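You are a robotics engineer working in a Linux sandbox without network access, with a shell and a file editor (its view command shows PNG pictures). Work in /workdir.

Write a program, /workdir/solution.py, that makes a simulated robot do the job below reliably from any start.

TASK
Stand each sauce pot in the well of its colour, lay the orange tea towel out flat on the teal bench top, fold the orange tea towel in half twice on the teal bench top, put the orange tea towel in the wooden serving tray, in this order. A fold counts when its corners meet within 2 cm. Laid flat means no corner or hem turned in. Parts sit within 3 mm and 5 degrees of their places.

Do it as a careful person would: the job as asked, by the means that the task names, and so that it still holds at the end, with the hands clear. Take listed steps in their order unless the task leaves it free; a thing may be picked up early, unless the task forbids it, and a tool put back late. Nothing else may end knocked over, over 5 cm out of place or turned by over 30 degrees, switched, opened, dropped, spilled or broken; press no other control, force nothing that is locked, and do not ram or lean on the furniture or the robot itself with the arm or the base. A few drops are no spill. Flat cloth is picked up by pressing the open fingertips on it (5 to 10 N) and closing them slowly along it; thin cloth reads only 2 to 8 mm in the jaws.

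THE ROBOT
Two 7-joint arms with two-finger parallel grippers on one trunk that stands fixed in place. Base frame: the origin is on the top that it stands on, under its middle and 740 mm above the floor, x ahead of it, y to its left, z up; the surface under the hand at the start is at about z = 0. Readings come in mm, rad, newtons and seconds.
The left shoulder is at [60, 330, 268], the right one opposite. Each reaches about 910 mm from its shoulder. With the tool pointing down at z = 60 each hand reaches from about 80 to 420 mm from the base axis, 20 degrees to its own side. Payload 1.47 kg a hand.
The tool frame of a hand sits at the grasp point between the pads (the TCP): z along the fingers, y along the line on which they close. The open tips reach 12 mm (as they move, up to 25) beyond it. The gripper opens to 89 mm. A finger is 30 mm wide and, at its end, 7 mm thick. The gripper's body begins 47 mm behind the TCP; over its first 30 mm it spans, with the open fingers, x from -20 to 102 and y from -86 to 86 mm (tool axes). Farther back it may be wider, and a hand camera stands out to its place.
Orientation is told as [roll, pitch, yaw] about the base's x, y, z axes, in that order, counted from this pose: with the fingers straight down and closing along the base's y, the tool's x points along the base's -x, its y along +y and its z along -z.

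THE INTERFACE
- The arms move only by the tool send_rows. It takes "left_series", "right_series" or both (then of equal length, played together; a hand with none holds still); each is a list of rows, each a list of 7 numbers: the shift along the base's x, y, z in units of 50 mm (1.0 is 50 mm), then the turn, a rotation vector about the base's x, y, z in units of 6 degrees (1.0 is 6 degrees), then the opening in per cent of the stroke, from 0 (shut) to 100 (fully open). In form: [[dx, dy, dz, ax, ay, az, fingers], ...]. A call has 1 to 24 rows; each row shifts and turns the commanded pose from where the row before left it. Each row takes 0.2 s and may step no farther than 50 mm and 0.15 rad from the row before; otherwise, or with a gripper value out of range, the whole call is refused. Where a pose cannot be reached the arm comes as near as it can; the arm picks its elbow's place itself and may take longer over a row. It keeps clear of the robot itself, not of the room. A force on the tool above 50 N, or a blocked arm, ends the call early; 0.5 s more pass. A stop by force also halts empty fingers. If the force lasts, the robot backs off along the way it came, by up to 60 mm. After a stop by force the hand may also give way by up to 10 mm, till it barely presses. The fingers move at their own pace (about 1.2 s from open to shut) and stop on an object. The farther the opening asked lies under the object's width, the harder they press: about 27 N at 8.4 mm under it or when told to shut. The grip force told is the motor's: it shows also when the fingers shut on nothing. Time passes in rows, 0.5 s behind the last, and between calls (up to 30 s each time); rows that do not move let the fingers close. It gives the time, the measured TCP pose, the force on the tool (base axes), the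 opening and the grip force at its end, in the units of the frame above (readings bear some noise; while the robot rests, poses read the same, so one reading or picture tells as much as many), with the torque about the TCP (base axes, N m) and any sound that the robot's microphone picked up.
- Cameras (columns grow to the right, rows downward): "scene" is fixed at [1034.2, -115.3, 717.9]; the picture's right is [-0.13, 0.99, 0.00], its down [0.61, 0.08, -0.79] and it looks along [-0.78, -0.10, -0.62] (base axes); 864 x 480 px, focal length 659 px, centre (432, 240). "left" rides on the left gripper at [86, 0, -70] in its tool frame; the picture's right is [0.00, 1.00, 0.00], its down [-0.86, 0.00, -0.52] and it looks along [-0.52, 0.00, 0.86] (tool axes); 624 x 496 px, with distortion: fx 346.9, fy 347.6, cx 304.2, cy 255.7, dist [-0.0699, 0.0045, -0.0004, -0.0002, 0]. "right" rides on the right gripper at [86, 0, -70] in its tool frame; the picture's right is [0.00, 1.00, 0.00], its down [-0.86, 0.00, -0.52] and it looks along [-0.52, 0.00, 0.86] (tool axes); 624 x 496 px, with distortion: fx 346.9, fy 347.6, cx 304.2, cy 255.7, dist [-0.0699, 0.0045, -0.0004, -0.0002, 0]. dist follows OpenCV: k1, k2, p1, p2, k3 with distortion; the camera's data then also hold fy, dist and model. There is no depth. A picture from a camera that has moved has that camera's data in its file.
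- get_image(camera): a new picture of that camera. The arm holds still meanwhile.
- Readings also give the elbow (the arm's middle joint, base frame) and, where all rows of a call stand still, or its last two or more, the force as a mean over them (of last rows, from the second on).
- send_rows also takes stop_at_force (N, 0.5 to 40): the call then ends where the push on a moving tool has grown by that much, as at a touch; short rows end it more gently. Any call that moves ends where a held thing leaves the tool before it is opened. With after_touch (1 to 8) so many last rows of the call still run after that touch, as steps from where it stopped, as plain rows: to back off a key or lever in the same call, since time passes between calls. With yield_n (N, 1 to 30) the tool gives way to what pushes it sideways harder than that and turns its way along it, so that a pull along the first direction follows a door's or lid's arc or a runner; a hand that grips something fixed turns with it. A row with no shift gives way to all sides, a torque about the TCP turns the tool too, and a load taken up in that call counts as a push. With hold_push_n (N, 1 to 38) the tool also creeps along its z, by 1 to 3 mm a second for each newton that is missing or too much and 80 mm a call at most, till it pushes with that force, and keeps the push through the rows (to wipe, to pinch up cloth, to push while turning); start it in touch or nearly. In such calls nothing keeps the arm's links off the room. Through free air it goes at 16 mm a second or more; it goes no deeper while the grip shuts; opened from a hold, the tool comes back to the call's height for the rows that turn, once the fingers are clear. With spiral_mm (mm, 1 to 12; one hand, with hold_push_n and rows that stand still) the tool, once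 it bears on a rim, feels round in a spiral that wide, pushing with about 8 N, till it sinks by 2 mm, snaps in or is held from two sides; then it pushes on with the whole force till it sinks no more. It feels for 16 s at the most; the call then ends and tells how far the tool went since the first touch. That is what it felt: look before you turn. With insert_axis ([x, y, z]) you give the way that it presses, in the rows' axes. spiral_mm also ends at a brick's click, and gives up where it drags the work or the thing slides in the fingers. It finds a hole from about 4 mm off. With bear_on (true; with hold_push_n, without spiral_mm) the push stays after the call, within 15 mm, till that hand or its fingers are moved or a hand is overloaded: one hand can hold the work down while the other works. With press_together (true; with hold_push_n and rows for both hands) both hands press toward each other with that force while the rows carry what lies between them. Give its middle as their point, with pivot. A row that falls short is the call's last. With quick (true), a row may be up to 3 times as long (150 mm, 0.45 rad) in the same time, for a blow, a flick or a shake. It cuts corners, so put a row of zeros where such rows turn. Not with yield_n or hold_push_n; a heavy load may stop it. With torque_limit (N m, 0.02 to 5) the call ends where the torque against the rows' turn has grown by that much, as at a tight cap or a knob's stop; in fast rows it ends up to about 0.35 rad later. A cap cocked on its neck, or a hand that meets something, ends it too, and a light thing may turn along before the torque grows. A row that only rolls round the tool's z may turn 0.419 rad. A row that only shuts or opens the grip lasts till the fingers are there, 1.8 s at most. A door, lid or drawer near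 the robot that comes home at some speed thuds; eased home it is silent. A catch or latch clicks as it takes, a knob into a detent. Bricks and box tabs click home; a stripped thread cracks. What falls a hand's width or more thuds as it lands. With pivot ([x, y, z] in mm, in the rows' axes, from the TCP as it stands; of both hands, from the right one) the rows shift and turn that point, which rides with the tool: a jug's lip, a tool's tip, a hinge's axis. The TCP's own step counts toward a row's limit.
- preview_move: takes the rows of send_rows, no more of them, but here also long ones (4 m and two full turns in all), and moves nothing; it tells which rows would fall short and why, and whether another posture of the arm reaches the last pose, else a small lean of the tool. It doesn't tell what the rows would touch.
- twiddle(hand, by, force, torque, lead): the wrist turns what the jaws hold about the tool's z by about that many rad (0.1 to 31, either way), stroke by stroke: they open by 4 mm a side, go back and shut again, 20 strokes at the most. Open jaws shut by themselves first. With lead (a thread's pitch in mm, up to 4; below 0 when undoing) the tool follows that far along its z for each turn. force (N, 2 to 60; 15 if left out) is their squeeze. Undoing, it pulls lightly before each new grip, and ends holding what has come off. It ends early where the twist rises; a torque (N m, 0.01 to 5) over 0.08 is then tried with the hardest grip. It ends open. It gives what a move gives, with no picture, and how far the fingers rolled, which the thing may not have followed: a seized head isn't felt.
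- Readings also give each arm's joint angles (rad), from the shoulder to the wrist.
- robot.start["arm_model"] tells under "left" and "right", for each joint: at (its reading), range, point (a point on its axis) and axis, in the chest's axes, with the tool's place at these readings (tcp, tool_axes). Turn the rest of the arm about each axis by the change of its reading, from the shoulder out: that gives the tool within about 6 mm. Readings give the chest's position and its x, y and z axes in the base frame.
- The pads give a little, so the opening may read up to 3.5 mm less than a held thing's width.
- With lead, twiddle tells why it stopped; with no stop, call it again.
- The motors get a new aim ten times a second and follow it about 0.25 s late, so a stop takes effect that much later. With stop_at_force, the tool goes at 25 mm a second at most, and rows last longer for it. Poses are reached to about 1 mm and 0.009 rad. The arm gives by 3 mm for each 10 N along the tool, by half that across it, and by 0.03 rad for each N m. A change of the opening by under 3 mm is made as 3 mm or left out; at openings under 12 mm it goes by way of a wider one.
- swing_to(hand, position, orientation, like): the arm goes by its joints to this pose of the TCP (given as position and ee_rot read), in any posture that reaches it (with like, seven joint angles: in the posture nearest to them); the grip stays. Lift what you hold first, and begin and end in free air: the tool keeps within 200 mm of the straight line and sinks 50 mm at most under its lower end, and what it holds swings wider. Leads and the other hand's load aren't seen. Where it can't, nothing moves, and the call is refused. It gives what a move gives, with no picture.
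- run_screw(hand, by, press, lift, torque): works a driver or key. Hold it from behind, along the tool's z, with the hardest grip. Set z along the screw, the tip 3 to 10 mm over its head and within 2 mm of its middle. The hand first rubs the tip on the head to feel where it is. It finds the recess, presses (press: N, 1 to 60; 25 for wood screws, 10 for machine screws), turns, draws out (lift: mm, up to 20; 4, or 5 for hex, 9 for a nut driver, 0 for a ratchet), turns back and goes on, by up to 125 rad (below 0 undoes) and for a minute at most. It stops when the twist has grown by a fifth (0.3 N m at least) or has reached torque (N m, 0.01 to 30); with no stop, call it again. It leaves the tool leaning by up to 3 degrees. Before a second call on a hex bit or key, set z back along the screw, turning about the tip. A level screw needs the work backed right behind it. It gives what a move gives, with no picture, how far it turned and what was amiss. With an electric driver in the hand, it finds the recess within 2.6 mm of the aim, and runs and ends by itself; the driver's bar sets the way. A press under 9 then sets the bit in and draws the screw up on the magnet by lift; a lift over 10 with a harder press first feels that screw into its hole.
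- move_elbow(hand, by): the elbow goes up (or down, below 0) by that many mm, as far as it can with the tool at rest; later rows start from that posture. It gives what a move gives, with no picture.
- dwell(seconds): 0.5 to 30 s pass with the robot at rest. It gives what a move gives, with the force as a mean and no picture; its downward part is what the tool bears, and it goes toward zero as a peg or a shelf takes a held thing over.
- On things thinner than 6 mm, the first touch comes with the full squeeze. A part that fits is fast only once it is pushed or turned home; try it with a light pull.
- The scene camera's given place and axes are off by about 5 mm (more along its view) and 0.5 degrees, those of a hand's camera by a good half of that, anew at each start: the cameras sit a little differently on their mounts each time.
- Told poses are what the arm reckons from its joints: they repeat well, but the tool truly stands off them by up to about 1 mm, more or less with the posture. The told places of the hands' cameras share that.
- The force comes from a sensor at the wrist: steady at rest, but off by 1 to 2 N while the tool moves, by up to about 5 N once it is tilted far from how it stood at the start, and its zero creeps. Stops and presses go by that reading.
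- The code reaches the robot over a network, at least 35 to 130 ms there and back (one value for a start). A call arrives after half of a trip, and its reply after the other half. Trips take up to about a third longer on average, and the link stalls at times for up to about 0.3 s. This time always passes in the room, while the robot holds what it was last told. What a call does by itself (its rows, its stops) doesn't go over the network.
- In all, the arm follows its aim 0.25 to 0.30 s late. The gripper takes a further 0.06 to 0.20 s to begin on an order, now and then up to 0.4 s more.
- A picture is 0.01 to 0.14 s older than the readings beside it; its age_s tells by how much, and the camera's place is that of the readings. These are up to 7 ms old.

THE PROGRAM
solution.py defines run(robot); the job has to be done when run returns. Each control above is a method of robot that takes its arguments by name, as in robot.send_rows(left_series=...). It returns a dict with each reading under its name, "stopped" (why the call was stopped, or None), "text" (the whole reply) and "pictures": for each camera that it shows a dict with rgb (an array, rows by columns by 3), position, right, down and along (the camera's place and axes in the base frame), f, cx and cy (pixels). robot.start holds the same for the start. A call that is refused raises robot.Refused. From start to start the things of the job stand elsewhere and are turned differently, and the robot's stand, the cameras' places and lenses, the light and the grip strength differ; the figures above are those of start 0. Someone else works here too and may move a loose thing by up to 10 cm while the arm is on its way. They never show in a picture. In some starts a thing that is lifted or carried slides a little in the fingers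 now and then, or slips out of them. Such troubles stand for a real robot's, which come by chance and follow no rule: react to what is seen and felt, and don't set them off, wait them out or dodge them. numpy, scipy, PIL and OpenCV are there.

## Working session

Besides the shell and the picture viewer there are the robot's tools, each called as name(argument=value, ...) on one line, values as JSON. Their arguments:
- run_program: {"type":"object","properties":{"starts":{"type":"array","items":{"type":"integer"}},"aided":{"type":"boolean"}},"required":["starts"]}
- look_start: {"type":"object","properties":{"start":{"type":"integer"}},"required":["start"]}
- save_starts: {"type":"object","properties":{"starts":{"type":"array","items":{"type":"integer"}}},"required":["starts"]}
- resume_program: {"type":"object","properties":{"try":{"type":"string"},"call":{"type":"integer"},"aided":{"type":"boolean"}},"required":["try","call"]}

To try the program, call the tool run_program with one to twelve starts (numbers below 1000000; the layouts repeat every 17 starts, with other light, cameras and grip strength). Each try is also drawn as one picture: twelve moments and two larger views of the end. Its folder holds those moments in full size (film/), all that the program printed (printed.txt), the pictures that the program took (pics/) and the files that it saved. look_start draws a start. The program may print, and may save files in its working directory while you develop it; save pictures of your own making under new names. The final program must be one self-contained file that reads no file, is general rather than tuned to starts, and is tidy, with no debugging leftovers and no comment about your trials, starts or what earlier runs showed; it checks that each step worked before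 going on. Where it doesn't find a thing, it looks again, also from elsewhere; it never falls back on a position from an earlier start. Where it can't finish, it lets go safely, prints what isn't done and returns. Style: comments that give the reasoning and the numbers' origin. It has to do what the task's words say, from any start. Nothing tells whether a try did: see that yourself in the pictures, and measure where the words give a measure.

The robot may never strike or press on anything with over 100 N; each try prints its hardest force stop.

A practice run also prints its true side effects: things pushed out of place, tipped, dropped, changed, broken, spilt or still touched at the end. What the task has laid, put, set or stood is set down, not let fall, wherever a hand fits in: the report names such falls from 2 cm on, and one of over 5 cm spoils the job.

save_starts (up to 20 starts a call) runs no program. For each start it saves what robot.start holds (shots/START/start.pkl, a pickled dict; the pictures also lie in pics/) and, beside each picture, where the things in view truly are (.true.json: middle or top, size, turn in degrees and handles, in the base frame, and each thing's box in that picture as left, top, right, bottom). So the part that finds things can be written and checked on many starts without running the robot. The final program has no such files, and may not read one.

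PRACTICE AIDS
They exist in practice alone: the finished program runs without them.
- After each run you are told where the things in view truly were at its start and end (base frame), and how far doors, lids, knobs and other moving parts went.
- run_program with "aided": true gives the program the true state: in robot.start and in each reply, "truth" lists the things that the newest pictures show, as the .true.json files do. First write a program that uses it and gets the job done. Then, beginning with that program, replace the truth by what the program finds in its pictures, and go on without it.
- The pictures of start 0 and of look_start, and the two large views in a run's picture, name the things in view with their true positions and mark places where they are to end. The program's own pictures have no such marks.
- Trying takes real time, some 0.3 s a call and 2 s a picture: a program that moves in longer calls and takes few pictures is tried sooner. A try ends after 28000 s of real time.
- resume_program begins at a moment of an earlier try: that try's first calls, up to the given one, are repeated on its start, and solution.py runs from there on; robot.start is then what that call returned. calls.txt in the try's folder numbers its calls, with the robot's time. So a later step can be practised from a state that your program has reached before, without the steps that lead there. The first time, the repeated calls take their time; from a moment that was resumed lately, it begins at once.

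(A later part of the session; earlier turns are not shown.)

```bash
cd /workdir/dev; sed -n 481,970p p4_towel.py
```

```text
                and self.come_down(poses, 12.0, seen)):
            return False
        self.drag(poses, outward, runs[0], 12.0)
        return True

    def stroke_corner(self, seen, k):
        """Strokes a corner that is turned over on top back out, and presses its kink flat."""
        before, corner, after = seen.frame[[k - 1, k, (k + 1) % 4]]
        outward = unit(unit(corner - before) + unit(corner - after))
        edge = seen.points[seen.nearest(corner)]
        reach = seen.cuts[k] + 18
        hand = self.lead if (corner - seen.middle) @ self.side > 0 else self.aid
        pose = self.either_way(hand, edge - reach * outward, heading(outward) + 90, 12.0)
        LOG("TIDY corner", hand, edge, seen.cuts[k], self.now["time"])
        if not self.come_down({hand: pose}, 12.0, seen):
            return False
        self.go(self.shifted([hand], (0.0, seen.z + 4), (reach * outward, seen.z + 4)), 9.0)
        self.rub([hand], 5.0, outward, (6.0, 12.0, 0.0, 2))
        self.release([hand])
        return True

    def tidy(self, seen):
        """Works on a small flaw of a towel that lies open; tells whether there was one to try.
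        Each remedy is tried once after a lay, a drag across the towel twice."""
        lacking = flaws(seen)
        self.shares.append(seen.share)
        stalled = len(self.shares) > 2 and seen.share < min(0.9, self.shares[-3] + 0.04)
        if seen.share < 0.72 or lacking[1] > 70 or lacking[2:].max() > 45 or stalled:
            return False
        sides = [(seen.frame[k], seen.frame[(k + 1) % 4]) for k in range(4)]
        remedies = []
        for flaw, pair in ((1, (0, 2)), (0, (1, 3))):
            # First by a true hem; of two, by the one that led the lay and has the pleat behind it.
            pair = sorted(pair, key=lambda k: (seen.hem_share(*sides[k], STRIPE_IN[1 - flaw]) < 0.5,
                                               -sum(self.lays[-1:]) * (sides[k][0] + sides[k][1])[0]))
            remedies += [(self.drag_out, *sides[k], lacking[flaw]) for k in pair * (1 + flaw) if lacking[flaw]]
        for k in np.nonzero(lacking[2:])[0]:
            remedies += [(self.stroke_corner, k), (self.drag_out, *sides[2 if k < 2 else 0], lacking[2 + k])]
        tried = list(self.tidied)
        for remedy, *details in remedies:
            # A side or a corner is known again by the direction in which it lies.
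            place = np.mean(details[:2], axis=0) if remedy == self.drag_out else seen.frame[details[0]]
            name = int(np.round(heading((place - seen.box[0]) / (SHORT, LONG)) / 45)) % 8
            if name in tried:
                tried.remove(name)
                continue
            self.tidied.append(name)
            if remedy(seen, *details):
                return True
        return False

    def flatten(self, seen):
        """One step toward a flat towel. Where lays from a hem lead nowhere, it starts afresh."""
        trailed, self.trailed = self.trailed, False
        if self.tidy(seen):
            return
        hem = len(self.lays) < (6 if seen.share > 0.8 else 3) and self.long_hem(seen)
        LOG("FLATTEN", "hem" if hem else "trailed" if trailed else "heap", self.now["time"])
        if hem:
            # A corner that stroking did not mend is turned under; on the other face it is on top.
            lacking = flaws(seen)
            if self.pinch(hem[0], seen):
                self.lay_by_hem(hem[1], turn_over=lacking[:2].max() < 8 and lacking[2:].any())
            else:
                self.lays.append(hem[1])
        else:
            self.start_afresh(seen, -self.side * trailed)


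# ------------------------------------------------- folding and putting it away

# For taking an end of the strip. Its two layers hold a finger so far off the bench, by the
# roll at which both fingers share a push; the outer one comes down so far beside them.
EDGE_PUSH, EDGE_GAP, TWO_LAYERS, BESIDE = 18.0, 54.0, 1.5, 5.0

OVERSHOOT = -5.0

# The folded towel's lowest hems lie so far from the outside of its crease. They are slid so far
# over the bench's front edge and taken there; the crease then hangs so far under the fingertips.
OVERHANG, HANG = 30.0, 182.0
SLIDE_GAP = 76.0
MAX_LEAN = 48

# The fingertips' run from the tray's middle, and their height over its floor, that lay it there.
LANDING = ((-103, HANG + 50), (-103, HANG + 2), (-80, HANG - 12), (-10, 108), (46, 50), (76, 20))


def edge_dip(gap, drop):
    """The roll that keeps one fingertip so much lower than the other, up to 10 degrees."""
    return min(10.0, np.degrees(np.arcsin(min(1.0, drop / (gap + 7)))))


def is_folded(seen, times, hidden=0.0):
    """Whether the outline is that of the towel folded so many times; so much of its length may
    be `hidden`. Where two corners miss each other by 20 mm, a side grows by half of that,
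    or an end by all of it."""
    if times == 0:
        return not flaws(seen).any()
    size = np.array([LONG / times, SHORT / 2])
    return (np.all(seen.spans.max(axis=1) < size + (14, 12)) and np.all(seen.spans.min(axis=1) > size - (28 + hidden, 28))
            and seen.cuts.max() < 22)


# A step starts from the towel folded so often, seen from that distance with its rim at that height.
Step = namedtuple("Step", "do folds distance z aim")


class TowelJob(Flatten):
    """Folds the flat towel and puts it in the tray."""

    def fold_lengthwise(self, seen):
        """Pinched at both ends of its middle line and lifted, the two halves hang side by
        side, and they stay so when the towel is laid down with a drag."""
        middle, _, size = seen.box
        along, poses = seen.axis(self.side), {}
        for hand, sign in ((self.aid, -1), (self.lead, 1)):
            rim = seen.points[(seen.points - middle) @ along * sign > size[0] / 2 - 60]
            across = (rim - middle) @ left_of(along)
            spot = middle + sign * (size[0] / 2 - 18) * along + (across.min() + across.max()) / 2 * left_of(along)
            poses[hand] = self.pinch_pose(hand, spot, heading(-along))
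        if not self.pinch(poses, seen):
            return False
        # The cloth hangs 125 mm. It is turned square to the bench on the way up.
        half = dist(*(self.tips(h)[:2] for h in HANDS)) / 2 * self.side
        crease = self.last_seen = self.middle - 67 * AHEAD

        def both(*steps):
            return {h: [(at(crease + back * AHEAD + sign * half, z), self.yaw) for back, z in steps]
                    for h, sign in ((self.aid, -1), (self.lead, 1))}

        if not (self.lift(HANDS, 165.0, 25.0) and self.haul(both((170, 165)), 25.0)
                and self.haul(both((150, 125), (0, 7)), 16.0)):
            return False
        self.release(HANDS, -45 * AHEAD, 32.0)
        self.last_seen = self.middle
        return True

    def edge_pose(self, hand, edge, inward, turn, drop=TWO_LAYERS, gap=EDGE_GAP):
        """The hand astride the middle of an end, its outer finger beside the cloth and
        lower than the inner one by the cloth's thickness."""
        spot = edge + (gap / 2 - BESIDE) * inward
        pose = self.pinch_pose(hand, spot, heading(inward) + turn, gap)
        return pose and dipped(pose, at(spot, 8 + drop), gap, -inward, edge_dip(gap, drop))

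    def pinch_edge(self, hand, inward, drop=TWO_LAYERS):
        """The hand slides as it closes, so that the inner finger pins both layers while the
        outer one sweeps them up. The lower layer slips away unless both fingers press hard,
        and they share the push only within half a millimetre of roll. So the hand closes in
        steps, and each time the torque tells how to roll for a little more on the inner one."""
        here, gap, wide = self.pose(hand), self.gap[hand], self.gap[hand]
        self.send({hand: [row(here, here, gap)] * 2})
        free = self.wrench(hand)

        def stance():
            return dipped(here, at((wide - gap) / 2 * inward, 0), gap, -inward, edge_dip(gap, drop))

        last = stance()
        stopped = self.send({hand: [row(last, last, gap)] * 7}, hold_push_n=EDGE_PUSH)
        trace = []
        for attempt in range(20):
            force, torque = self.wrench(hand) - free
            moment = 1000 * torque[:2] @ left_of(inward) + tip_length(gap) * force[:2] @ inward
            excess = np.clip(moment / max(force[2], 3.0) / (gap / 2 + 3.5), -1.3, 1.3) + 0.15
            trace.append('%.0f/%.2f:%.2f(%.0f)' % (self.opening(hand), drop, excess, force[2]))
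            if stopped or gap < 16:
                break
            drop = max(0.0, drop - 0.35 * excess)
            gap -= 5.0 * (gap < wide or abs(excess) < 0.4 or attempt > 6)
            self.gap[hand], rows, last = gap, [row(last, stance(), gap)], stance()
            stopped = self.send({hand: rows + [row(last, last, gap)] * 3}, hold_push_n=EDGE_PUSH)
        LOG("  balance", " ".join(trace))
        return self.close_on([hand], -inward, [(-gap / 2, 0.0, edge_dip(gap, drop), 3)], push=EDGE_PUSH)

    def fold_across(self, seen):
        """Takes the lead's end of the strip over to the other end, on a flat arc. The held part
        stands up in the fingers; they let go of it, and the rear one strokes it out."""
        way = seen.axis(-self.side)
        edge, far, held = seen.end(-way), seen.end(way), EDGE_GAP - BESIDE
        start, end = edge + held * way, far - (held + 5 - OVERSHOOT) * way
        radius = dist(start, end) / 2
        arc = [at(start + radius * (1 - x) * way, 10 + 0.75 * radius * z) for x, z in direction(np.arange(20.0, 181.0, 20.0))]
        plans = []
        for hand, turn in itertools.product(HANDS, (90, -90)):
            take = self.edge_pose(hand, edge, way, turn)
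            poses = [take and self.tips_at(hand, p, take.yaw, drift=10.0) for p in arc + [at(far + (20 + OVERSHOOT) * way, 10)]]
            if all(p and self.clearance(p, 44.0) > 8 for p in poses):
                cost = np.mean([np.linalg.norm(p.lean) + abs(self.twist(hand, p)) / 20 for p in poses]) + np.linalg.norm(take.lean)
                plans.append((cost, hand, take, poses[:-1]))
        LOG("FOLD", [(p[0], p[1], p[2].yaw) for p in plans], edge, far, self.now["time"])
        if not plans:
            return False
        _, hand, take, poses = min(plans, key=lambda p: p[0])
        self.stand_off(other(hand))
        if not (self.come_down({hand: take}, EDGE_GAP, seen) and self.pinch_edge(hand, way)) or self.move({hand: poses}, 25.0):
            return False
        DEBUG_LOOK(self, hand)
        self.last_seen, self.open_end, self.length = far - LONG / 4 * way, way, LONG / 2
        here, gap = self.pose(hand), 44.0
        place, self.gap[hand] = self.tips(hand)[:2] + gap / 2 * way, gap
        for run, step in ((-2.0, 4.0), (held + 4, 10.0)):
            self.move({hand: dipped(here, at(place + run * way, 9.0), gap, way, -12.0)}, step)
        self.rub([hand], 6.0, way)
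        self.release([hand])
        DEBUG_LOOK(self, hand)
        self.pat(far, way)
        return True

    def packet(self, seen):
        """The folded towel's middle and the heading of its open end, as one vector."""
        out = self.open_end = seen.axis(self.open_end)
        if depth_in(self.bench, seen.end(out)) > 15:   # else its hems may be out of sight
            self.length = dist(seen.end(out), seen.end(-out))
        return np.r_[seen.end(-out) + self.length / 2 * out, heading(out)]

    def pat(self, hems, out, floor=0.0, gaps=(STROKE,)):
        """A grip leaves the upper hems curled up by as much as 20 mm. The open fingers stroke
        both corners out and press them down, which lasts."""
        for hand, turn, lean in itertools.product(sorted(HANDS, key=lambda h: dist(hems, self.shoulder[h][:2])), (0, 180), (0, 10, -10, 20, -20)):
            pose = Pose(np.zeros(3), heading(out) + turn, (lean, 0))
            strokes = [[pose.to(at(hems - back * out, floor + z + abs(lean) / 4) - tip_length(gap) * pose.axes[:, 2])
                        for back, z in ((65, 70), (65, 14), (20, 11))] for gap in gaps]
            if all(self.tips_allowed(hand, p.p) and self.in_reach(hand, p) and self.room_in_tray(p, STROKE) > 3 for p in strokes[-1]):
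                self.park(other(hand))
                for gap, poses in zip(gaps, strokes):
                    self.gap[hand] = gap
                    if self.travel(hand, poses[0]):
                        self.move({hand: poses[1]}, 20.0)
                        self.move({hand: poses[2]}, 9.0)
                        self.rub([hand], 7.0, out)
                        self.release([hand])
                    LOG("  pat", hand, turn, lean)
                    DEBUG_LOOK(self, hand)
                return

    def room_in_tray(self, pose, gap):
        """The hand's clearance, where its fingers may reach into the tray."""
        points = pose.p + hand_points(gap) @ pose.axes.T
        return self.room_at(points[(depth_in(self.tray.box, points) < 10) | (points[:, 2] > WALL_Z + 4)])

    def landings(self, hand, turn):
        """The ways in which this hand can lay the hanging towel in the tray, each with a cost.
        A hand that leans along the hems lets the towel hang askew, so that counts threefold."""
        for end, flip in itertools.product((0, 180), (0, 180)):
            way = direction(self.tray.yaw + end)
            poses = [self.tips_at(hand, at(self.tray.middle + run * way, FLOOR_Z + z), heading(way) + turn + flip, drift=10.0)
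                     for run, z in LANDING]
            if not all(poses):
                continue
            cost = np.mean([3 * abs(p.lean[0]) + abs(p.lean[1]) + abs(self.twist(hand, p)) / 30 for p in poses])
            for dip in range(40, -21, -10):   # leaning back over the towel bends its hems least
                last = dipped(poses[-1], at(self.tray.middle + LANDING[-1][0] * way, FLOOR_Z + LANDING[-1][1] - 4), 0.0, way, dip)
                if self.in_reach(hand, last) and self.room_in_tray(last, 8.0) > 5:
                    yield cost + flip - dip / 4, way, poses[:-1] + [last]
                    break

    def slide_track(self, start, goal):
        """Places of the folded towel from start to goal, 10 mm or 4 degrees apart, that keep it
        off the tray and on the bench; else None. It goes over the edge square and last of all."""
        def margins(place):
            frame = rectangle(place[:2], place[2], np.array([LONG, SHORT]) / 2)
            rim = np.concatenate(np.linspace(frame, np.roll(frame, 1, axis=0), 6))
            return self.room_at(at(rim, 5)), depth_in(self.bench, rim).min()

        near = goal - (OVERHANG + 15, 0, 0)
        vias = [[np.r_[(start + near)[:2] / 2 + bulge * AHEAD, part * start[2]], near]
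                for bulge in (0, 35, -35, 70) for part in (0.5, 1.0, 0.0)]
        need = np.minimum((10, -OVERHANG - 15), np.array(margins(start)) - 2)
        for via in [[]] if np.all(np.abs(goal - start) < (90, 30, 15)) else vias:
            track = [start]
            for place in via + [goal]:
                count = int(max(dist(place[:2], track[-1][:2]) / 10, abs(place[2] - track[-1][2]) / 4)) + 1
                track += list(np.linspace(track[-1], place, count + 1)[1:])
            if all(np.all(margins(place) > need) for place in track):
                return track
        return None

    def scoop_pose(self, hand, edge, turn, out, z, gap=STROKE, upper=0.0):
        """The hand leaning back over the bench's front edge as far as the arm reaches, since a
        flat pad lifts hems where a steep one crumples them. The tip of its lower pad is `out` mm
        beyond the point `edge` and at the height z, or higher to keep the other at `upper`."""
        for lean in range(MAX_LEAN, 21, -2):
            cos, sin = direction(lean)
            place = at(edge + (out - gap / 2 * cos) * AHEAD, max(z, upper - gap * sin) - 7 * sin)
            pose = dipped(Pose(np.zeros(3), turn), place, gap, AHEAD, lean)
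            if self.in_reach(hand, pose, 634.0):
                return pose if self.clearance(pose, gap) > 8 else None
        return None

    def scoop(self, hand, edge, turn):
        """Way points that take the lower finger down past the overhanging hems, which droop by
        15 mm, well under them and up. The upper finger just clears the towel meanwhile."""
        stations = ((OVERHANG + 16, 40, 0), (OVERHANG + 16, -42, 24), (9, -42, 12), (9, -8, 0), (5, 5, 0))
        return [self.scoop_pose(hand, edge, turn, out, z, upper=upper) for out, z, upper in stations]

    def plan_carry(self, start):
        """The easiest way into the tray: the hand, the point on the bench's front edge where it
        takes the towel, its turn there, and the towel's track to that point."""
        plans = []
        for hand, turn in itertools.product(HANDS, (90, -90)):
            landing = min((cost for cost, _, _ in self.landings(hand, turn)), default=None)
            for y in start[1] + np.arange(-600.0, 601.0, 20.0) if landing is not None else ():
                edge = np.array([self.front, y])
                way = self.scoop(hand, edge, turn)
                if all(way) and depth_in(self.bench, edge - 100 * AHEAD) > 85:
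                    lacking = max(0.0, 44 - abs(way[2].lean[1]))
                    plans.append((landing + lacking ** 2 / 2 + abs(y - start[1]) / 10 + abs(self.twist(hand, way[2])) / 30, hand, edge, turn))
        for cost, hand, edge, turn in sorted(plans, key=lambda p: p[0]):
            track = self.slide_track(start, np.r_[edge + (OVERHANG - self.length / 2) * AHEAD, 0.0])
            if track:
                LOG("CARRY", start, cost, hand, edge, turn, [p.lean[1] for p in self.scoop(hand, edge, turn)], len(track), self.now["time"])
                return hand, edge, turn, track
        return None

    def slide(self, seen, track):
        """Two fingertips that press with 6 N take all four layers along the track. The hand
        that gets farthest does it."""
        plans = []
        for hand, turn, lean in itertools.product(HANDS, (90, -90), (0, -10, 10, -20, 20)):
            poses = []
            for x, y, angle in track:
                pose = Pose(np.zeros(3), angle + turn, (lean, 0))
                pose = pose.to(at((x, y) + 10 * direction(angle), 16) - tip_length(SLIDE_GAP) * pose.axes[:, 2])
                if not (self.tips_allowed(hand, pose.p) and self.clearance(pose, SLIDE_GAP) > 8
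                        and all(self.in_reach(hand, pose.moved(z * UP)) for z in (-10, 65))):
                    break
                poses.append(pose)
            if len(poses) > 1:
                ease = len(poses) - abs(lean) / 10 - max(abs(self.twist(hand, p)) for p in poses) / 100
                plans.append((ease, hand, poses))
        if not plans:
            return False
        _, hand, poses = max(plans, key=lambda p: p[0])
        LOG("  slide", hand, poses[0].yaw, poses[0].lean, len(poses), len(track))
        self.park(other(hand))
        self.gap[hand] = SLIDE_GAP
        if self.travel(hand, poses[0].moved(65 * UP)):
            self.prepare(hand, poses)
        if self.come_down({hand: poses[0]}, SLIDE_GAP, seen) and self.rub([hand], 6.0, AHEAD):
            self.send({hand: [row(a, b, SLIDE_GAP) for a, b in zip(poses, poses[1:])]}, hold_push_n=6.0)
            self.last_seen, self.open_end = track[len(poses) - 1][:2], direction(track[len(poses) - 1][2])
        self.release([hand])
        return True

    def take_hems(self, hand, edge, turn, seen):
        """Takes all four overhanging hems by their faces, which shifts no layer, and draws them
        in over the bench. Four layers read 4 to 5 mm. But so may two that are doubled over, so
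        a look must also show that nothing is left hanging over the edge."""
        way, self.gap[hand] = self.scoop(hand, edge, turn), STROKE
        gaps = np.linspace(STROKE, 0.0, 12)
        poses = [self.scoop_pose(hand, edge, turn, 5, 5, gap) for gap in gaps]
        if not (all(poses) and self.travel(hand, way[0]) and seen.still_fits(self.look(hand))):
            return False

        def work_jaws(order):   # the lower finger stays where it is
            self.gap[hand] = gaps[order][-1]
            self.send({hand: [row(a, b, gap) for a, b, gap in zip(poses[order], poses[order][1:], gaps[order][1:])]})

        self.move({hand: way[1]}, 20.0)
        if not self.move({hand: way[2]}, 6.0, stop_at_force=12.0):
            DEBUG_LOOK(self, hand)
            self.move({hand: way[3:]}, 8.0)
            DEBUG_LOOK(self, hand)
            work_jaws(slice(None))
            LOG("  hems", self.opening(hand))
            DEBUG_LOOK(self, hand)
            if self.opening(hand) > 3.0:
                self.move({hand: poses[-1].moved(at(-45 * AHEAD, 60))}, 20.0)
                view = self.look(hand)
                beyond = Grid(edge + (4, -50), edge + (14, 50), 2.0).xy
                LOG("  left", "#%d" % self.pics, view.sample(view.mask["orange"], at(beyond, -4.0)).mean(), self.opening(hand), TRUE(self, "towel"))
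                if view.sample(view.mask["orange"], at(beyond, -4.0)).mean() < 0.2:
                    return True
                self.move({hand: poses[-1]}, 20.0)
            work_jaws(slice(None, None, -1))
        self.move({hand: way[1::-1]}, 12.0)
        return False

    def lay_in_tray(self, hand, turn):
        """Peels the towel off the bench, sets its crease down at one end of the tray and its hems
        at the other. Tells whether it got there."""
        edge, yaw = self.tips(hand)[:2], self.pose(hand).yaw
        if not self.haul({hand: [(at(edge - back * AHEAD, z), yaw) for back, z in ((35, 130), (70, HANG + 45))]}, 25.0):
            return False
        DEBUG_LOOK(self)
        _, way, poses = min(self.landings(hand, turn), key=lambda landing: landing[0])
        LOG("  landing", way, [(p.p, self.twist(hand, p), p.lean) for p in poses[::5]], yaw)
        self.load[hand] = np.array(list(itertools.product((-70, 0, 70), (0,), (60, 130, HANG + 20))), float)
        over = self.travel(hand, poses[0], 25.0) and self.has_cloth(hand)
        self.load[hand] = np.zeros((0, 3))
        DEBUG_LOOK(self)
        if over:
            self.prepare(hand, poses[1:])
        if not over or self.move({hand: poses[1:]}, 14.0):
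            return False
        DEBUG_LOOK(self, hand)
        # The upper finger opens, and the lower one is drawn out from under the hems.
        across, along = poses[-1].axes[:, 1:].T
        opened, self.gap[hand] = poses[-1].moved(-np.sign(across[:2] @ way) * 12 * across), 24.0
        self.move({hand: opened}, 3.0)
        self.move({hand: opened.moved(-35 * along)}, 8.0)
        self.release([hand])
        DEBUG_LOOK(self, hand)
        return True

    def put_in_tray(self, seen):
        """Folded, the towel cannot be pinched up: only its upper layers would come. So it is slid
        till its hems hang over the bench's edge, and taken there."""
        self.stand_pots()   # they are looked at once more, and show where the tray is now
        self.heap, self.front = [], self.bench[:, 0].max() - 5
        for _ in range(7):
            plan = self.plan_carry(self.packet(seen))
            if plan is None:
                return False
            hand, edge, turn, track = plan
            if np.any(np.abs(track[-1] - track[0]) > (3.5, 1, 5)):
                if not self.slide(seen, track):
                    return False
            elif self.take_hems(hand, edge, turn, seen):
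                return self.lay_in_tray(hand, turn)
            self.park(other(hand))
            seen = self.see_from(hand, self.last_seen, 300.0, turn, 8.0) or self.see_towel(330.0, 8.0)
            self.front = seen.bench_edge(self.front)
            LOG("  front", self.front)
            if not is_folded(seen, 2, OVERHANG + 10):
                return False
        return False

    def see_tray(self):
        """The towel's outline in the tray, or None if it is not there."""
        hand = self.nearer_hand(self.tray.middle)
        view = self.look_at(hand, at(self.tray.middle, FLOOR_Z), 340.0)
        seen = view and Outline(view, self.tray.box, None, FLOOR_Z + 8)
        LOG("  pic", "#%d" % self.pics, hand, "t", self.now["time"], seen and seen.found and (seen.share, seen.box, seen.spans.min(1), seen.spans.max(1), seen.cuts, depth_in(self.tray.box, seen.points).min()), TRUE(self, "towel"))
        return seen if seen and seen.found and seen.share > 0.04 else None

    def take_from_tray(self, seen):
        """Lifts a towel that did not land well back onto the bench."""
        spot = min(seen.cells, key=lambda p: dist(p, self.tray.middle))
        for hand in (self.lead, self.aid):
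            low = self.tips_at(hand, at(spot, FLOOR_Z + 6), self.bearing(hand, spot) + 180, PINCH_GAP)
            self.gap[hand] = PINCH_GAP
            self.park(other(hand))
            if low and self.travel(hand, low.moved(90 * UP)):
                self.move({hand: low}, 6.0, stop_at_force=6.0)
                if self.close_on([hand]):
                    self.last_seen = self.middle - 80 * self.side
                    self.lift([hand], 420.0)
                    goal = self.tips_at(hand, at(self.last_seen, 420), self.bearing(hand, self.last_seen) + 180)
                    if goal and self.travel(hand, goal):
                        self.go(self.shifted([hand], (0.0, 60)), 30.0)
                        self.go(self.shifted([hand], (0.0, 20)), 10.0, stop_at_force=6.0)
                        self.release([hand], gap=60.0)
                return

    def do_towel(self):
        """Each round does a step and then looks whether the towel is as that step should leave
        it, or else as it was before. If it is neither, or a step cannot be done from where
        the towel lies, the work begins again with laying it flat."""
        self.choose_sides()
        steps = [Step(self.flatten, None, 480.0, 2.0, "laid flat"), Step(self.fold_lengthwise, 0, 480.0, 2.0, "folded"),
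                 Step(self.fold_across, 1, 460.0, 5.0, "folded twice"), Step(self.put_in_tray, 2, 330.0, 8.0, "in the tray")]
        stage, done, history = 0, True, []
        for _ in range(120):
            if stage + done == len(steps):
                seen = self.see_tray()
                DEBUG_CORNERS(self, 4, [4])
                if seen and is_folded(seen, 2):
                    LOG("END", self.now["time"], TRUE(self, "towel"))
                    return
                if seen:
                    self.take_from_tray(seen)
                stage, done = 0, True
            seen = self.see_towel(*steps[stage + done][2:4])
            stage = next((n for n in (stage + done, stage) if n and is_folded(seen, steps[n].folds)), 0)
            LOG("STATE", stage, self.now["time"], seen.face() if stage else "")
            history.append(stage)
            DEBUG_CORNERS(self, stage, history)
            if stage and history[-4:] == [stage] * 4:
                stage = 0
                self.start_afresh(seen)
            else:
                done = steps[stage].do(seen)
            done = done or stage == 0
            self.drop_all()
            DEBUG_LIMIT(self)
        raise GiveUp("the towel is not " + steps[stage].aim)
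```

```bash
cd /workdir/dev; cat p0_core.py
```

```text
import itertools
from collections import namedtuple
from functools import cached_property

import cv2
import numpy as np
from scipy import ndimage, optimize, signal
from scipy.spatial.transform import Rotation

HANDS = ("left", "right")
UP = np.array([0.0, 0.0, 1.0])
TOOL_DOWN = np.diag([-1.0, 1.0, -1.0])   # tool axes at roll = pitch = yaw = 0
TEAL = np.array([0.345, 0.51, 0.51])     # the bench's colour in a neutral picture
STROKE = 89.0                            # mm between the fully open fingers


class GiveUp(Exception):
    """A step cannot be finished; the message says what is not done."""


# ----------------------------------------------------------------- geometry

def unit(v):
    return np.asarray(v, float) / max(np.linalg.norm(v), 1e-9)


def dist(a, b):
    return float(np.linalg.norm(np.subtract(a, b)))


def heading(v):
    return float(np.degrees(np.arctan2(v[1], v[0])))


def direction(degrees):
    return np.stack([np.cos(np.radians(degrees)), np.sin(np.radians(degrees))], axis=-1)


def left_of(v):
    return np.stack([-v[..., 1], v[..., 0]], axis=-1)


def wrap(degrees):
    return (degrees + 180.0) % 360.0 - 180.0


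def at(xy, z):
    """Points from their x, y (any further coordinate is dropped) and a height."""
    xy = np.asarray(xy, float)[..., :2]
    return np.concatenate([xy, np.broadcast_to(z, xy.shape[:-1])[..., None]], axis=-1)


def climb(score, start, span):
    """The best point of `score` within `span` of `start`, by ever finer grids."""
    square = np.array(list(itertools.product(range(-6, 7), repeat=2)), float)
    for step in (span / 6, span / 24, span / 96):
        places = start + step * square
        scores = score(places)
        start = places[scores.argmax()]
    return start, float(scores.max())


class Pose:
    """A tool pose: the TCP, the yaw and the lean, in degrees. The camera sits on the
    side opposite to direction(yaw) and looks that way. The lean tells how far the
    fingers point away from straight down: toward direction(yaw), and to its left."""

    def __init__(self, p, yaw, lean=(0.0, 0.0)):
        self.p, self.yaw, self.lean = np.array(p, float), float(yaw), np.array(lean, float)

    @classmethod
    def leaning(cls, p, yaw, level):
        """The same, with the lean given as a vector in the base's x and y."""
        return cls(p, yaw, (np.dot(level, direction(yaw)), np.dot(level, direction(yaw + 90))))

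    @classmethod
    def of(cls, p, axes):
        level = np.degrees(np.arccos(np.clip(-axes[2, 2], -1, 1))) * unit(axes[:2, 2])
        upright = (cls(p, 0.0, level).axes @ TOOL_DOWN).T @ axes
        return cls.leaning(p, heading(-upright[:2, 0]), level)

    @property
    def axes(self):
        tilt = Rotation.from_rotvec([self.lean[1], -self.lean[0], 0.0], degrees=True)
        return (Rotation.from_euler("z", self.yaw, degrees=True) * tilt).as_matrix() @ TOOL_DOWN

    def moved(self, shift):
        return Pose(self.p + shift, self.yaw, self.lean)

    def to(self, p):
        return Pose(p, self.yaw, self.lean)

    def toward(self, other, s):
        return Pose(self.p + s * (other.p - self.p), self.yaw + s * (other.yaw - self.yaw),
                    self.lean + s * (other.lean - self.lean))


class View:
    """One picture with its camera model."""

    def __init__(self, picture, mount=np.zeros(6)):
        self.picture = picture
        self.rgb = np.ascontiguousarray(picture["rgb"])
        told = np.array([picture[k] for k in ("right", "down", "along")], float).T
        # `mount` is how far the camera truly sits off its told place, in its own axes.
        self.origin = np.array(picture["position"], float) + told @ mount[:3]
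        self.axes = told @ Rotation.from_rotvec(mount[3:], degrees=True).as_matrix()
        self.K = np.array([[picture["f"], 0, picture["cx"]],
                           [0, picture.get("fy", picture["f"]), picture["cy"]], [0, 0, 1.0]])
        self.lens = np.array(picture.get("dist", np.zeros(5)), float)

    def project(self, points):
        """Pixels of base-frame points; far outside the picture for those not in front."""
        points = np.asarray(points, float)
        c = (points.reshape(-1, 3) - self.origin) @ self.axes
        x, y = (c[:, :2] / np.maximum(c[:, 2:], 1e-3)).T
        r2 = np.minimum(x * x + y * y, 3.0)   # the lens polynomial holds only in the picture
        k1, k2, p1, p2, k3 = self.lens[:5]
        radial = 1 + r2 * (k1 + r2 * (k2 + r2 * k3))
        u = x * radial + 2 * p1 * x * y + p2 * (r2 + 2 * x * x)
        v = y * radial + 2 * p2 * x * y + p1 * (r2 + 2 * y * y)
        pixels = np.c_[u, v] * self.K[[0, 1], [0, 1]] + self.K[:2, 2]
        pixels[c[:, 2] < 1] = -1e4
        return np.clip(pixels, -1e4, 1e4).reshape(points.shape[:-1] + (2,))

    def rays(self, pixels):
        flat = cv2.undistortPoints(np.asarray(pixels, float).reshape(-1, 1, 2), self.K, self.lens)
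        rays = np.c_[flat.reshape(-1, 2), np.ones(len(flat))] @ self.axes.T
        return rays / np.linalg.norm(rays, axis=1, keepdims=True)

    def on_level(self, pixels, z):
        """x, y where the pixels' rays meet the level plane at height z."""
        rays = self.rays(pixels)
        reach = (z - self.origin[2]) / np.minimum(rays[:, 2:], -1e-3)
        return (self.origin + rays * reach)[:, :2].reshape(np.shape(pixels))

    def sample(self, image, points):
        """The image's values at base-frame points; 0 outside the picture."""
        pixels = self.project(points).astype(np.float32)
        count = pixels.size // 2
        block = np.resize(pixels, (count // 1024 + 1, 1024, 2))   # remap limits a side's length
        values = cv2.remap(np.asarray(image, np.float32), block, None, cv2.INTER_LINEAR)
        return values.reshape(block.size // 2, -1)[:count].reshape(pixels.shape[:-1] + image.shape[2:])

    @cached_property
    def colour(self):
        """The picture, smoothed and scaled so that the bench has its usual teal:
        that takes out each camera's brightness and colour cast."""
        rgb = cv2.GaussianBlur(self.rgb.astype(np.float32) / 255.0, (0, 0), 0.7)
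        h, s, v = cv2.split(cv2.cvtColor(rgb, cv2.COLOR_RGB2HSV))
        bench = (h > 140) & (h < 220) & (s > 0.15) & (v > 0.25)
        if bench.mean() < 0.02:
            return rgb
        return rgb * (TEAL / np.median(rgb[bench], axis=0)).astype(np.float32)

    @cached_property
    def pale(self):
        """Blue over green: mango 0.4, towel 0.53, wood 0.72, the towel's stripes 0.87.
        Unlike the hue, that also holds where a bright picture's red is cut off."""
        return self.colour[..., 2] / np.maximum(self.colour[..., 1], 0.02)

    @cached_property
    def mask(self):
        """Pixels by material. Each limit lies between the hues of the balanced
        materials: chilli 5, towel 24, wood 33, mango 44, mint 109, bench 180."""
        h, s, v = cv2.split(cv2.cvtColor(self.colour, cv2.COLOR_RGB2HSV))
        dark = (s < 0.2) & (v < 0.36)
        return {"teal": (h > 150) & (h < 210) & (s > 0.14) & (v > 0.16),
                "red": ((h < 13) | (h > 345)) & (s > 0.42) & (v > 0.2),
                "yellow": (h > 38) & (h < 66) & (s > 0.46) & (v > 0.3),
                "green": (h > 90) & (h < 135) & (s > 0.28) & (v > 0.18),
                "white": (s < 0.13) & (v > 0.48),
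                "wood": (h > 27) & (h < 38) & (s > 0.33) & (s < 0.56) & (v > 0.2),
                "orange": (h > 13) & (v > 0.2) & ((h < 29) & (s > 0.5) | (h < 41) & (np.abs(self.pale - 0.55) < 0.08)),
                "cloth": (self.colour[..., 0] > self.colour[..., 1] - 0.04) & (v > 0.25) & ~dark,
                "dark": dark}


# ------------------------------------------------------------------- motion

def row(a, b, gap):
    """The row from one pose to another, in the interface's units."""
    turn = Rotation.from_matrix(b.axes @ a.axes.T).as_rotvec(degrees=True)
    return np.r_[(b.p - a.p) / 50.0, turn / 6.0, np.clip(100.0 * gap / STROKE, 0.0, 100.0)].round(6).tolist()


class Chain:
    """One arm's joints, from arm_model. The robot follows rows with the least turn of
    its joints, so that the elbow drifts aside; the same rule here foretells where to."""

    def __init__(self, model, chest):
        self.points, self.axes = chest + model["point"], np.array(model["axis"])
        self.zero, self.range = np.array(model["at"]), np.array(model["range"])
        self.tcp, self.tool = chest + model["tcp"], np.array(model["tool_axes"]).T

    def state(self, joints):
        """A point on each joint's axis, these axes, the TCP and the tool's axes."""
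        turn, shift, points, axes = np.eye(3), np.zeros(3), [], []
        for point, axis, angle in zip(self.points, self.axes, joints - self.zero):
            points.append(turn @ point + shift)
            axes.append(turn @ axis)
            step = cv2.Rodrigues(axis * angle)[0]
            turn, shift = turn @ step, shift + turn @ (point - step @ point)
        return np.array(points), np.array(axes), turn @ self.tcp + shift, turn @ self.tool

    def solve(self, joints, p, tool):
        """The nearest joints for a tool pose close by, and the way in which they can
        turn without moving the tool. 300 mm count as much as a radian."""
        for _ in range(2):
            points, axes, tcp, now = self.state(joints)
            rates = np.c_[np.cross(axes, tcp - points) / 300, axes].T
            error = np.r_[(p - tcp) / 300, cv2.Rodrigues(tool @ now.T)[0][:, 0]]
            joints = joints + rates.T @ np.linalg.solve(rates @ rates.T + 1e-4 * np.eye(6), error)
        return joints, np.linalg.svd(rates)[2][6]

    def follow(self, joints, poses):
        track = [joints]
        for pose in poses:
            track.append(self.solve(track[-1], pose.p, pose.axes)[0])
        return np.array(track)

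    def swivels(self, joints, stray):
        """Other postures with the same tool pose, as far as a swing by the joints takes
        the tool no more than `stray` mm off its place."""
        held = self.state(joints)[2:]
        for sign in (1, -1):
            there, free = self.solve(joints, *held)
            way = sign * free
            for _ in range(6):
                there, free = self.solve(there + 0.25 * way, *held)
                way = free * np.sign(free @ way)
                if dist(self.state((joints + there) / 2)[2], held[0]) > stray:
                    break
                yield there


class Arms:
    """Both arms: keeps the latest readings and turns way points into rows."""

    def __init__(self, robot):
        self.robot, self.now = robot, robot.start
        model = robot.start["arm_model"]
        chest = np.array(robot.start["chest position"], float)
        self.chain = {h: Chain(model[h], chest) for h in HANDS}
        self.shoulder = {h: self.chain[h].points[0] for h in HANDS}
        # The two arms count their joints about the upright in opposite senses.
        self.sense = {h: np.sign(model[h]["axis"][0][2]) for h in HANDS}
        self.gap = {h: float(robot.start[h + "_opening"]) for h in HANDS}
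        self.mount = {camera: np.zeros(6) for camera in HANDS + ("scene",)}

    def note(self, reply):
        self.now = {**self.now, **reply}
        return reply

    def bearing(self, hand, p):
        return heading(np.subtract(p[:2], self.shoulder[hand][:2]))

    def twist(self, hand, pose):
        """The wrist's turn from the middle of its range, where the camera is on the
        side away from the shoulder. The joint ends at 175 degrees either way."""
        return wrap(pose.yaw - self.bearing(hand, pose.p) - 180.0)

    def unwound(self, hand, pose):
        """The pose with its yaw counted from that middle: between two such yaws the wrist
        does not cross its stop."""
        return Pose(pose.p, self.bearing(hand, pose.p) + 180.0 + self.twist(hand, pose), pose.lean)

    def pose(self, hand):
        """The measured pose, its yaw counted on through the wrist joint's turn."""
        axes = Rotation.from_euler("xyz", self.now[hand + "_ee_rot"]).as_matrix() @ TOOL_DOWN
        pose = Pose.of(self.now[hand + "_position"], axes)
        joint = -self.sense[hand] * np.degrees(self.joints(hand)[6])
        near = self.bearing(hand, pose.p) + 180.0 + joint
        pose.yaw = near + wrap(pose.yaw - near)
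        return pose

    def joints(self, hand):
        return np.array(self.now[hand + "_joint angles"], float)

    def opening(self, hand):
        return float(self.now[hand + "_opening"])

    def force(self, hand):
        return np.array(self.now[hand + "_contact_force"], float)

    def wrench(self, hand):
        return np.array([self.now[hand + "_contact_force"], self.now[hand + "_torque"]], float)

    def rows(self, paths, step, row_turn=0.14):
        """Rows through the way points, the hands keeping in time with each other; the
        interface allows 50 mm and 0.15 rad a row."""
        paths = {h: [p] if isinstance(p, Pose) else list(p) for h, p in paths.items()}
        here = {h: self.pose(h) for h in paths}
        series = {h: [] for h in paths}
        for k in range(max(map(len, paths.values()), default=0)):
            there, count = {}, 1
            for h, path in paths.items():
                goal = there[h] = self.unwound(h, path[min(k, len(path) - 1)])
                turn = np.radians(np.hypot(goal.yaw - here[h].yaw, dist(goal.lean, here[h].lean)))
                count = max(count, int(np.ceil(dist(goal.p, here[h].p) / step)),
                            int(np.ceil(turn / row_turn)))
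            for h in paths:
                way = [here[h].toward(there[h], s) for s in np.linspace(0, 1, count + 1)]
                series[h] += [row(a, b, self.gap[h]) for a, b in zip(way, way[1:])]
            here = there
        return series

    def send(self, series, **options):
        """Plays rows, 24 to a call; returns why they were stopped, or None."""
        for k in range(0, max(map(len, series.values()), default=0), 24):
            part = {h + "_series": rows[k:k + 24] for h, rows in series.items()}
            stopped = self.note(self.robot.send_rows(**part, **options))["stopped"]
            if stopped:
                return stopped
        return None

    def move(self, paths, step=48.0, **options):
        return self.send(self.rows(paths, step), **options)

    def reaches(self, paths):
        """Asks the robot whether it could follow these way points from where it is."""
        series = self.rows(paths, step=400.0, row_turn=1.5)
        try:
            reply = self.robot.preview_move(**{h + "_series": r for h, r in series.items()})
        except self.robot.Refused:
            return False
        return "short" not in reply["text"]

    def off(self, hand, goal):
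        """How far the hand is from a pose, in mm; a degree counts as a millimetre."""
        here = self.pose(hand)
        turn = Rotation.from_matrix(goal.axes @ here.axes.T).magnitude()
        return dist(here.p, goal.p) + float(np.degrees(turn))

    def settle(self, hand, goal):
        """A move ends up to 1 mm off its aim; a short step takes most of that out."""
        for _ in range(2):
            if self.off(hand, goal) > 0.6:
                self.move({hand: goal})

    def grip(self, gaps):
        self.gap.update(gaps)
        return self.send({h: [row(self.pose(h), self.pose(h), gap)] for h, gap in gaps.items()})

    def look(self, camera):
        reply = self.note(self.robot.get_image(camera=camera))
        return View(reply["pictures"][camera], self.mount[camera])

    def swing(self, hand, pose, like=None):
        """Goes by the joints, by default to a plain posture: elbow up, wrist near its
        middle. Tells whether the robot did so."""
        if like is None:
            turn = self.sense[hand] * np.radians([self.bearing(hand, pose.p), -self.twist(hand, pose)])
            like = [turn[0], -0.2, 0.0, 1.9, 0.0, 1.4, turn[1]]
        angles = Rotation.from_matrix(pose.axes @ TOOL_DOWN.T).as_euler("xyz")
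        try:
            reply = self.robot.swing_to(hand=hand, position=pose.p.tolist(),
                                        orientation=angles.tolist(), like=[float(a) for a in like])
        except self.robot.Refused:
            return False
        return not self.note(reply)["stopped"]
```

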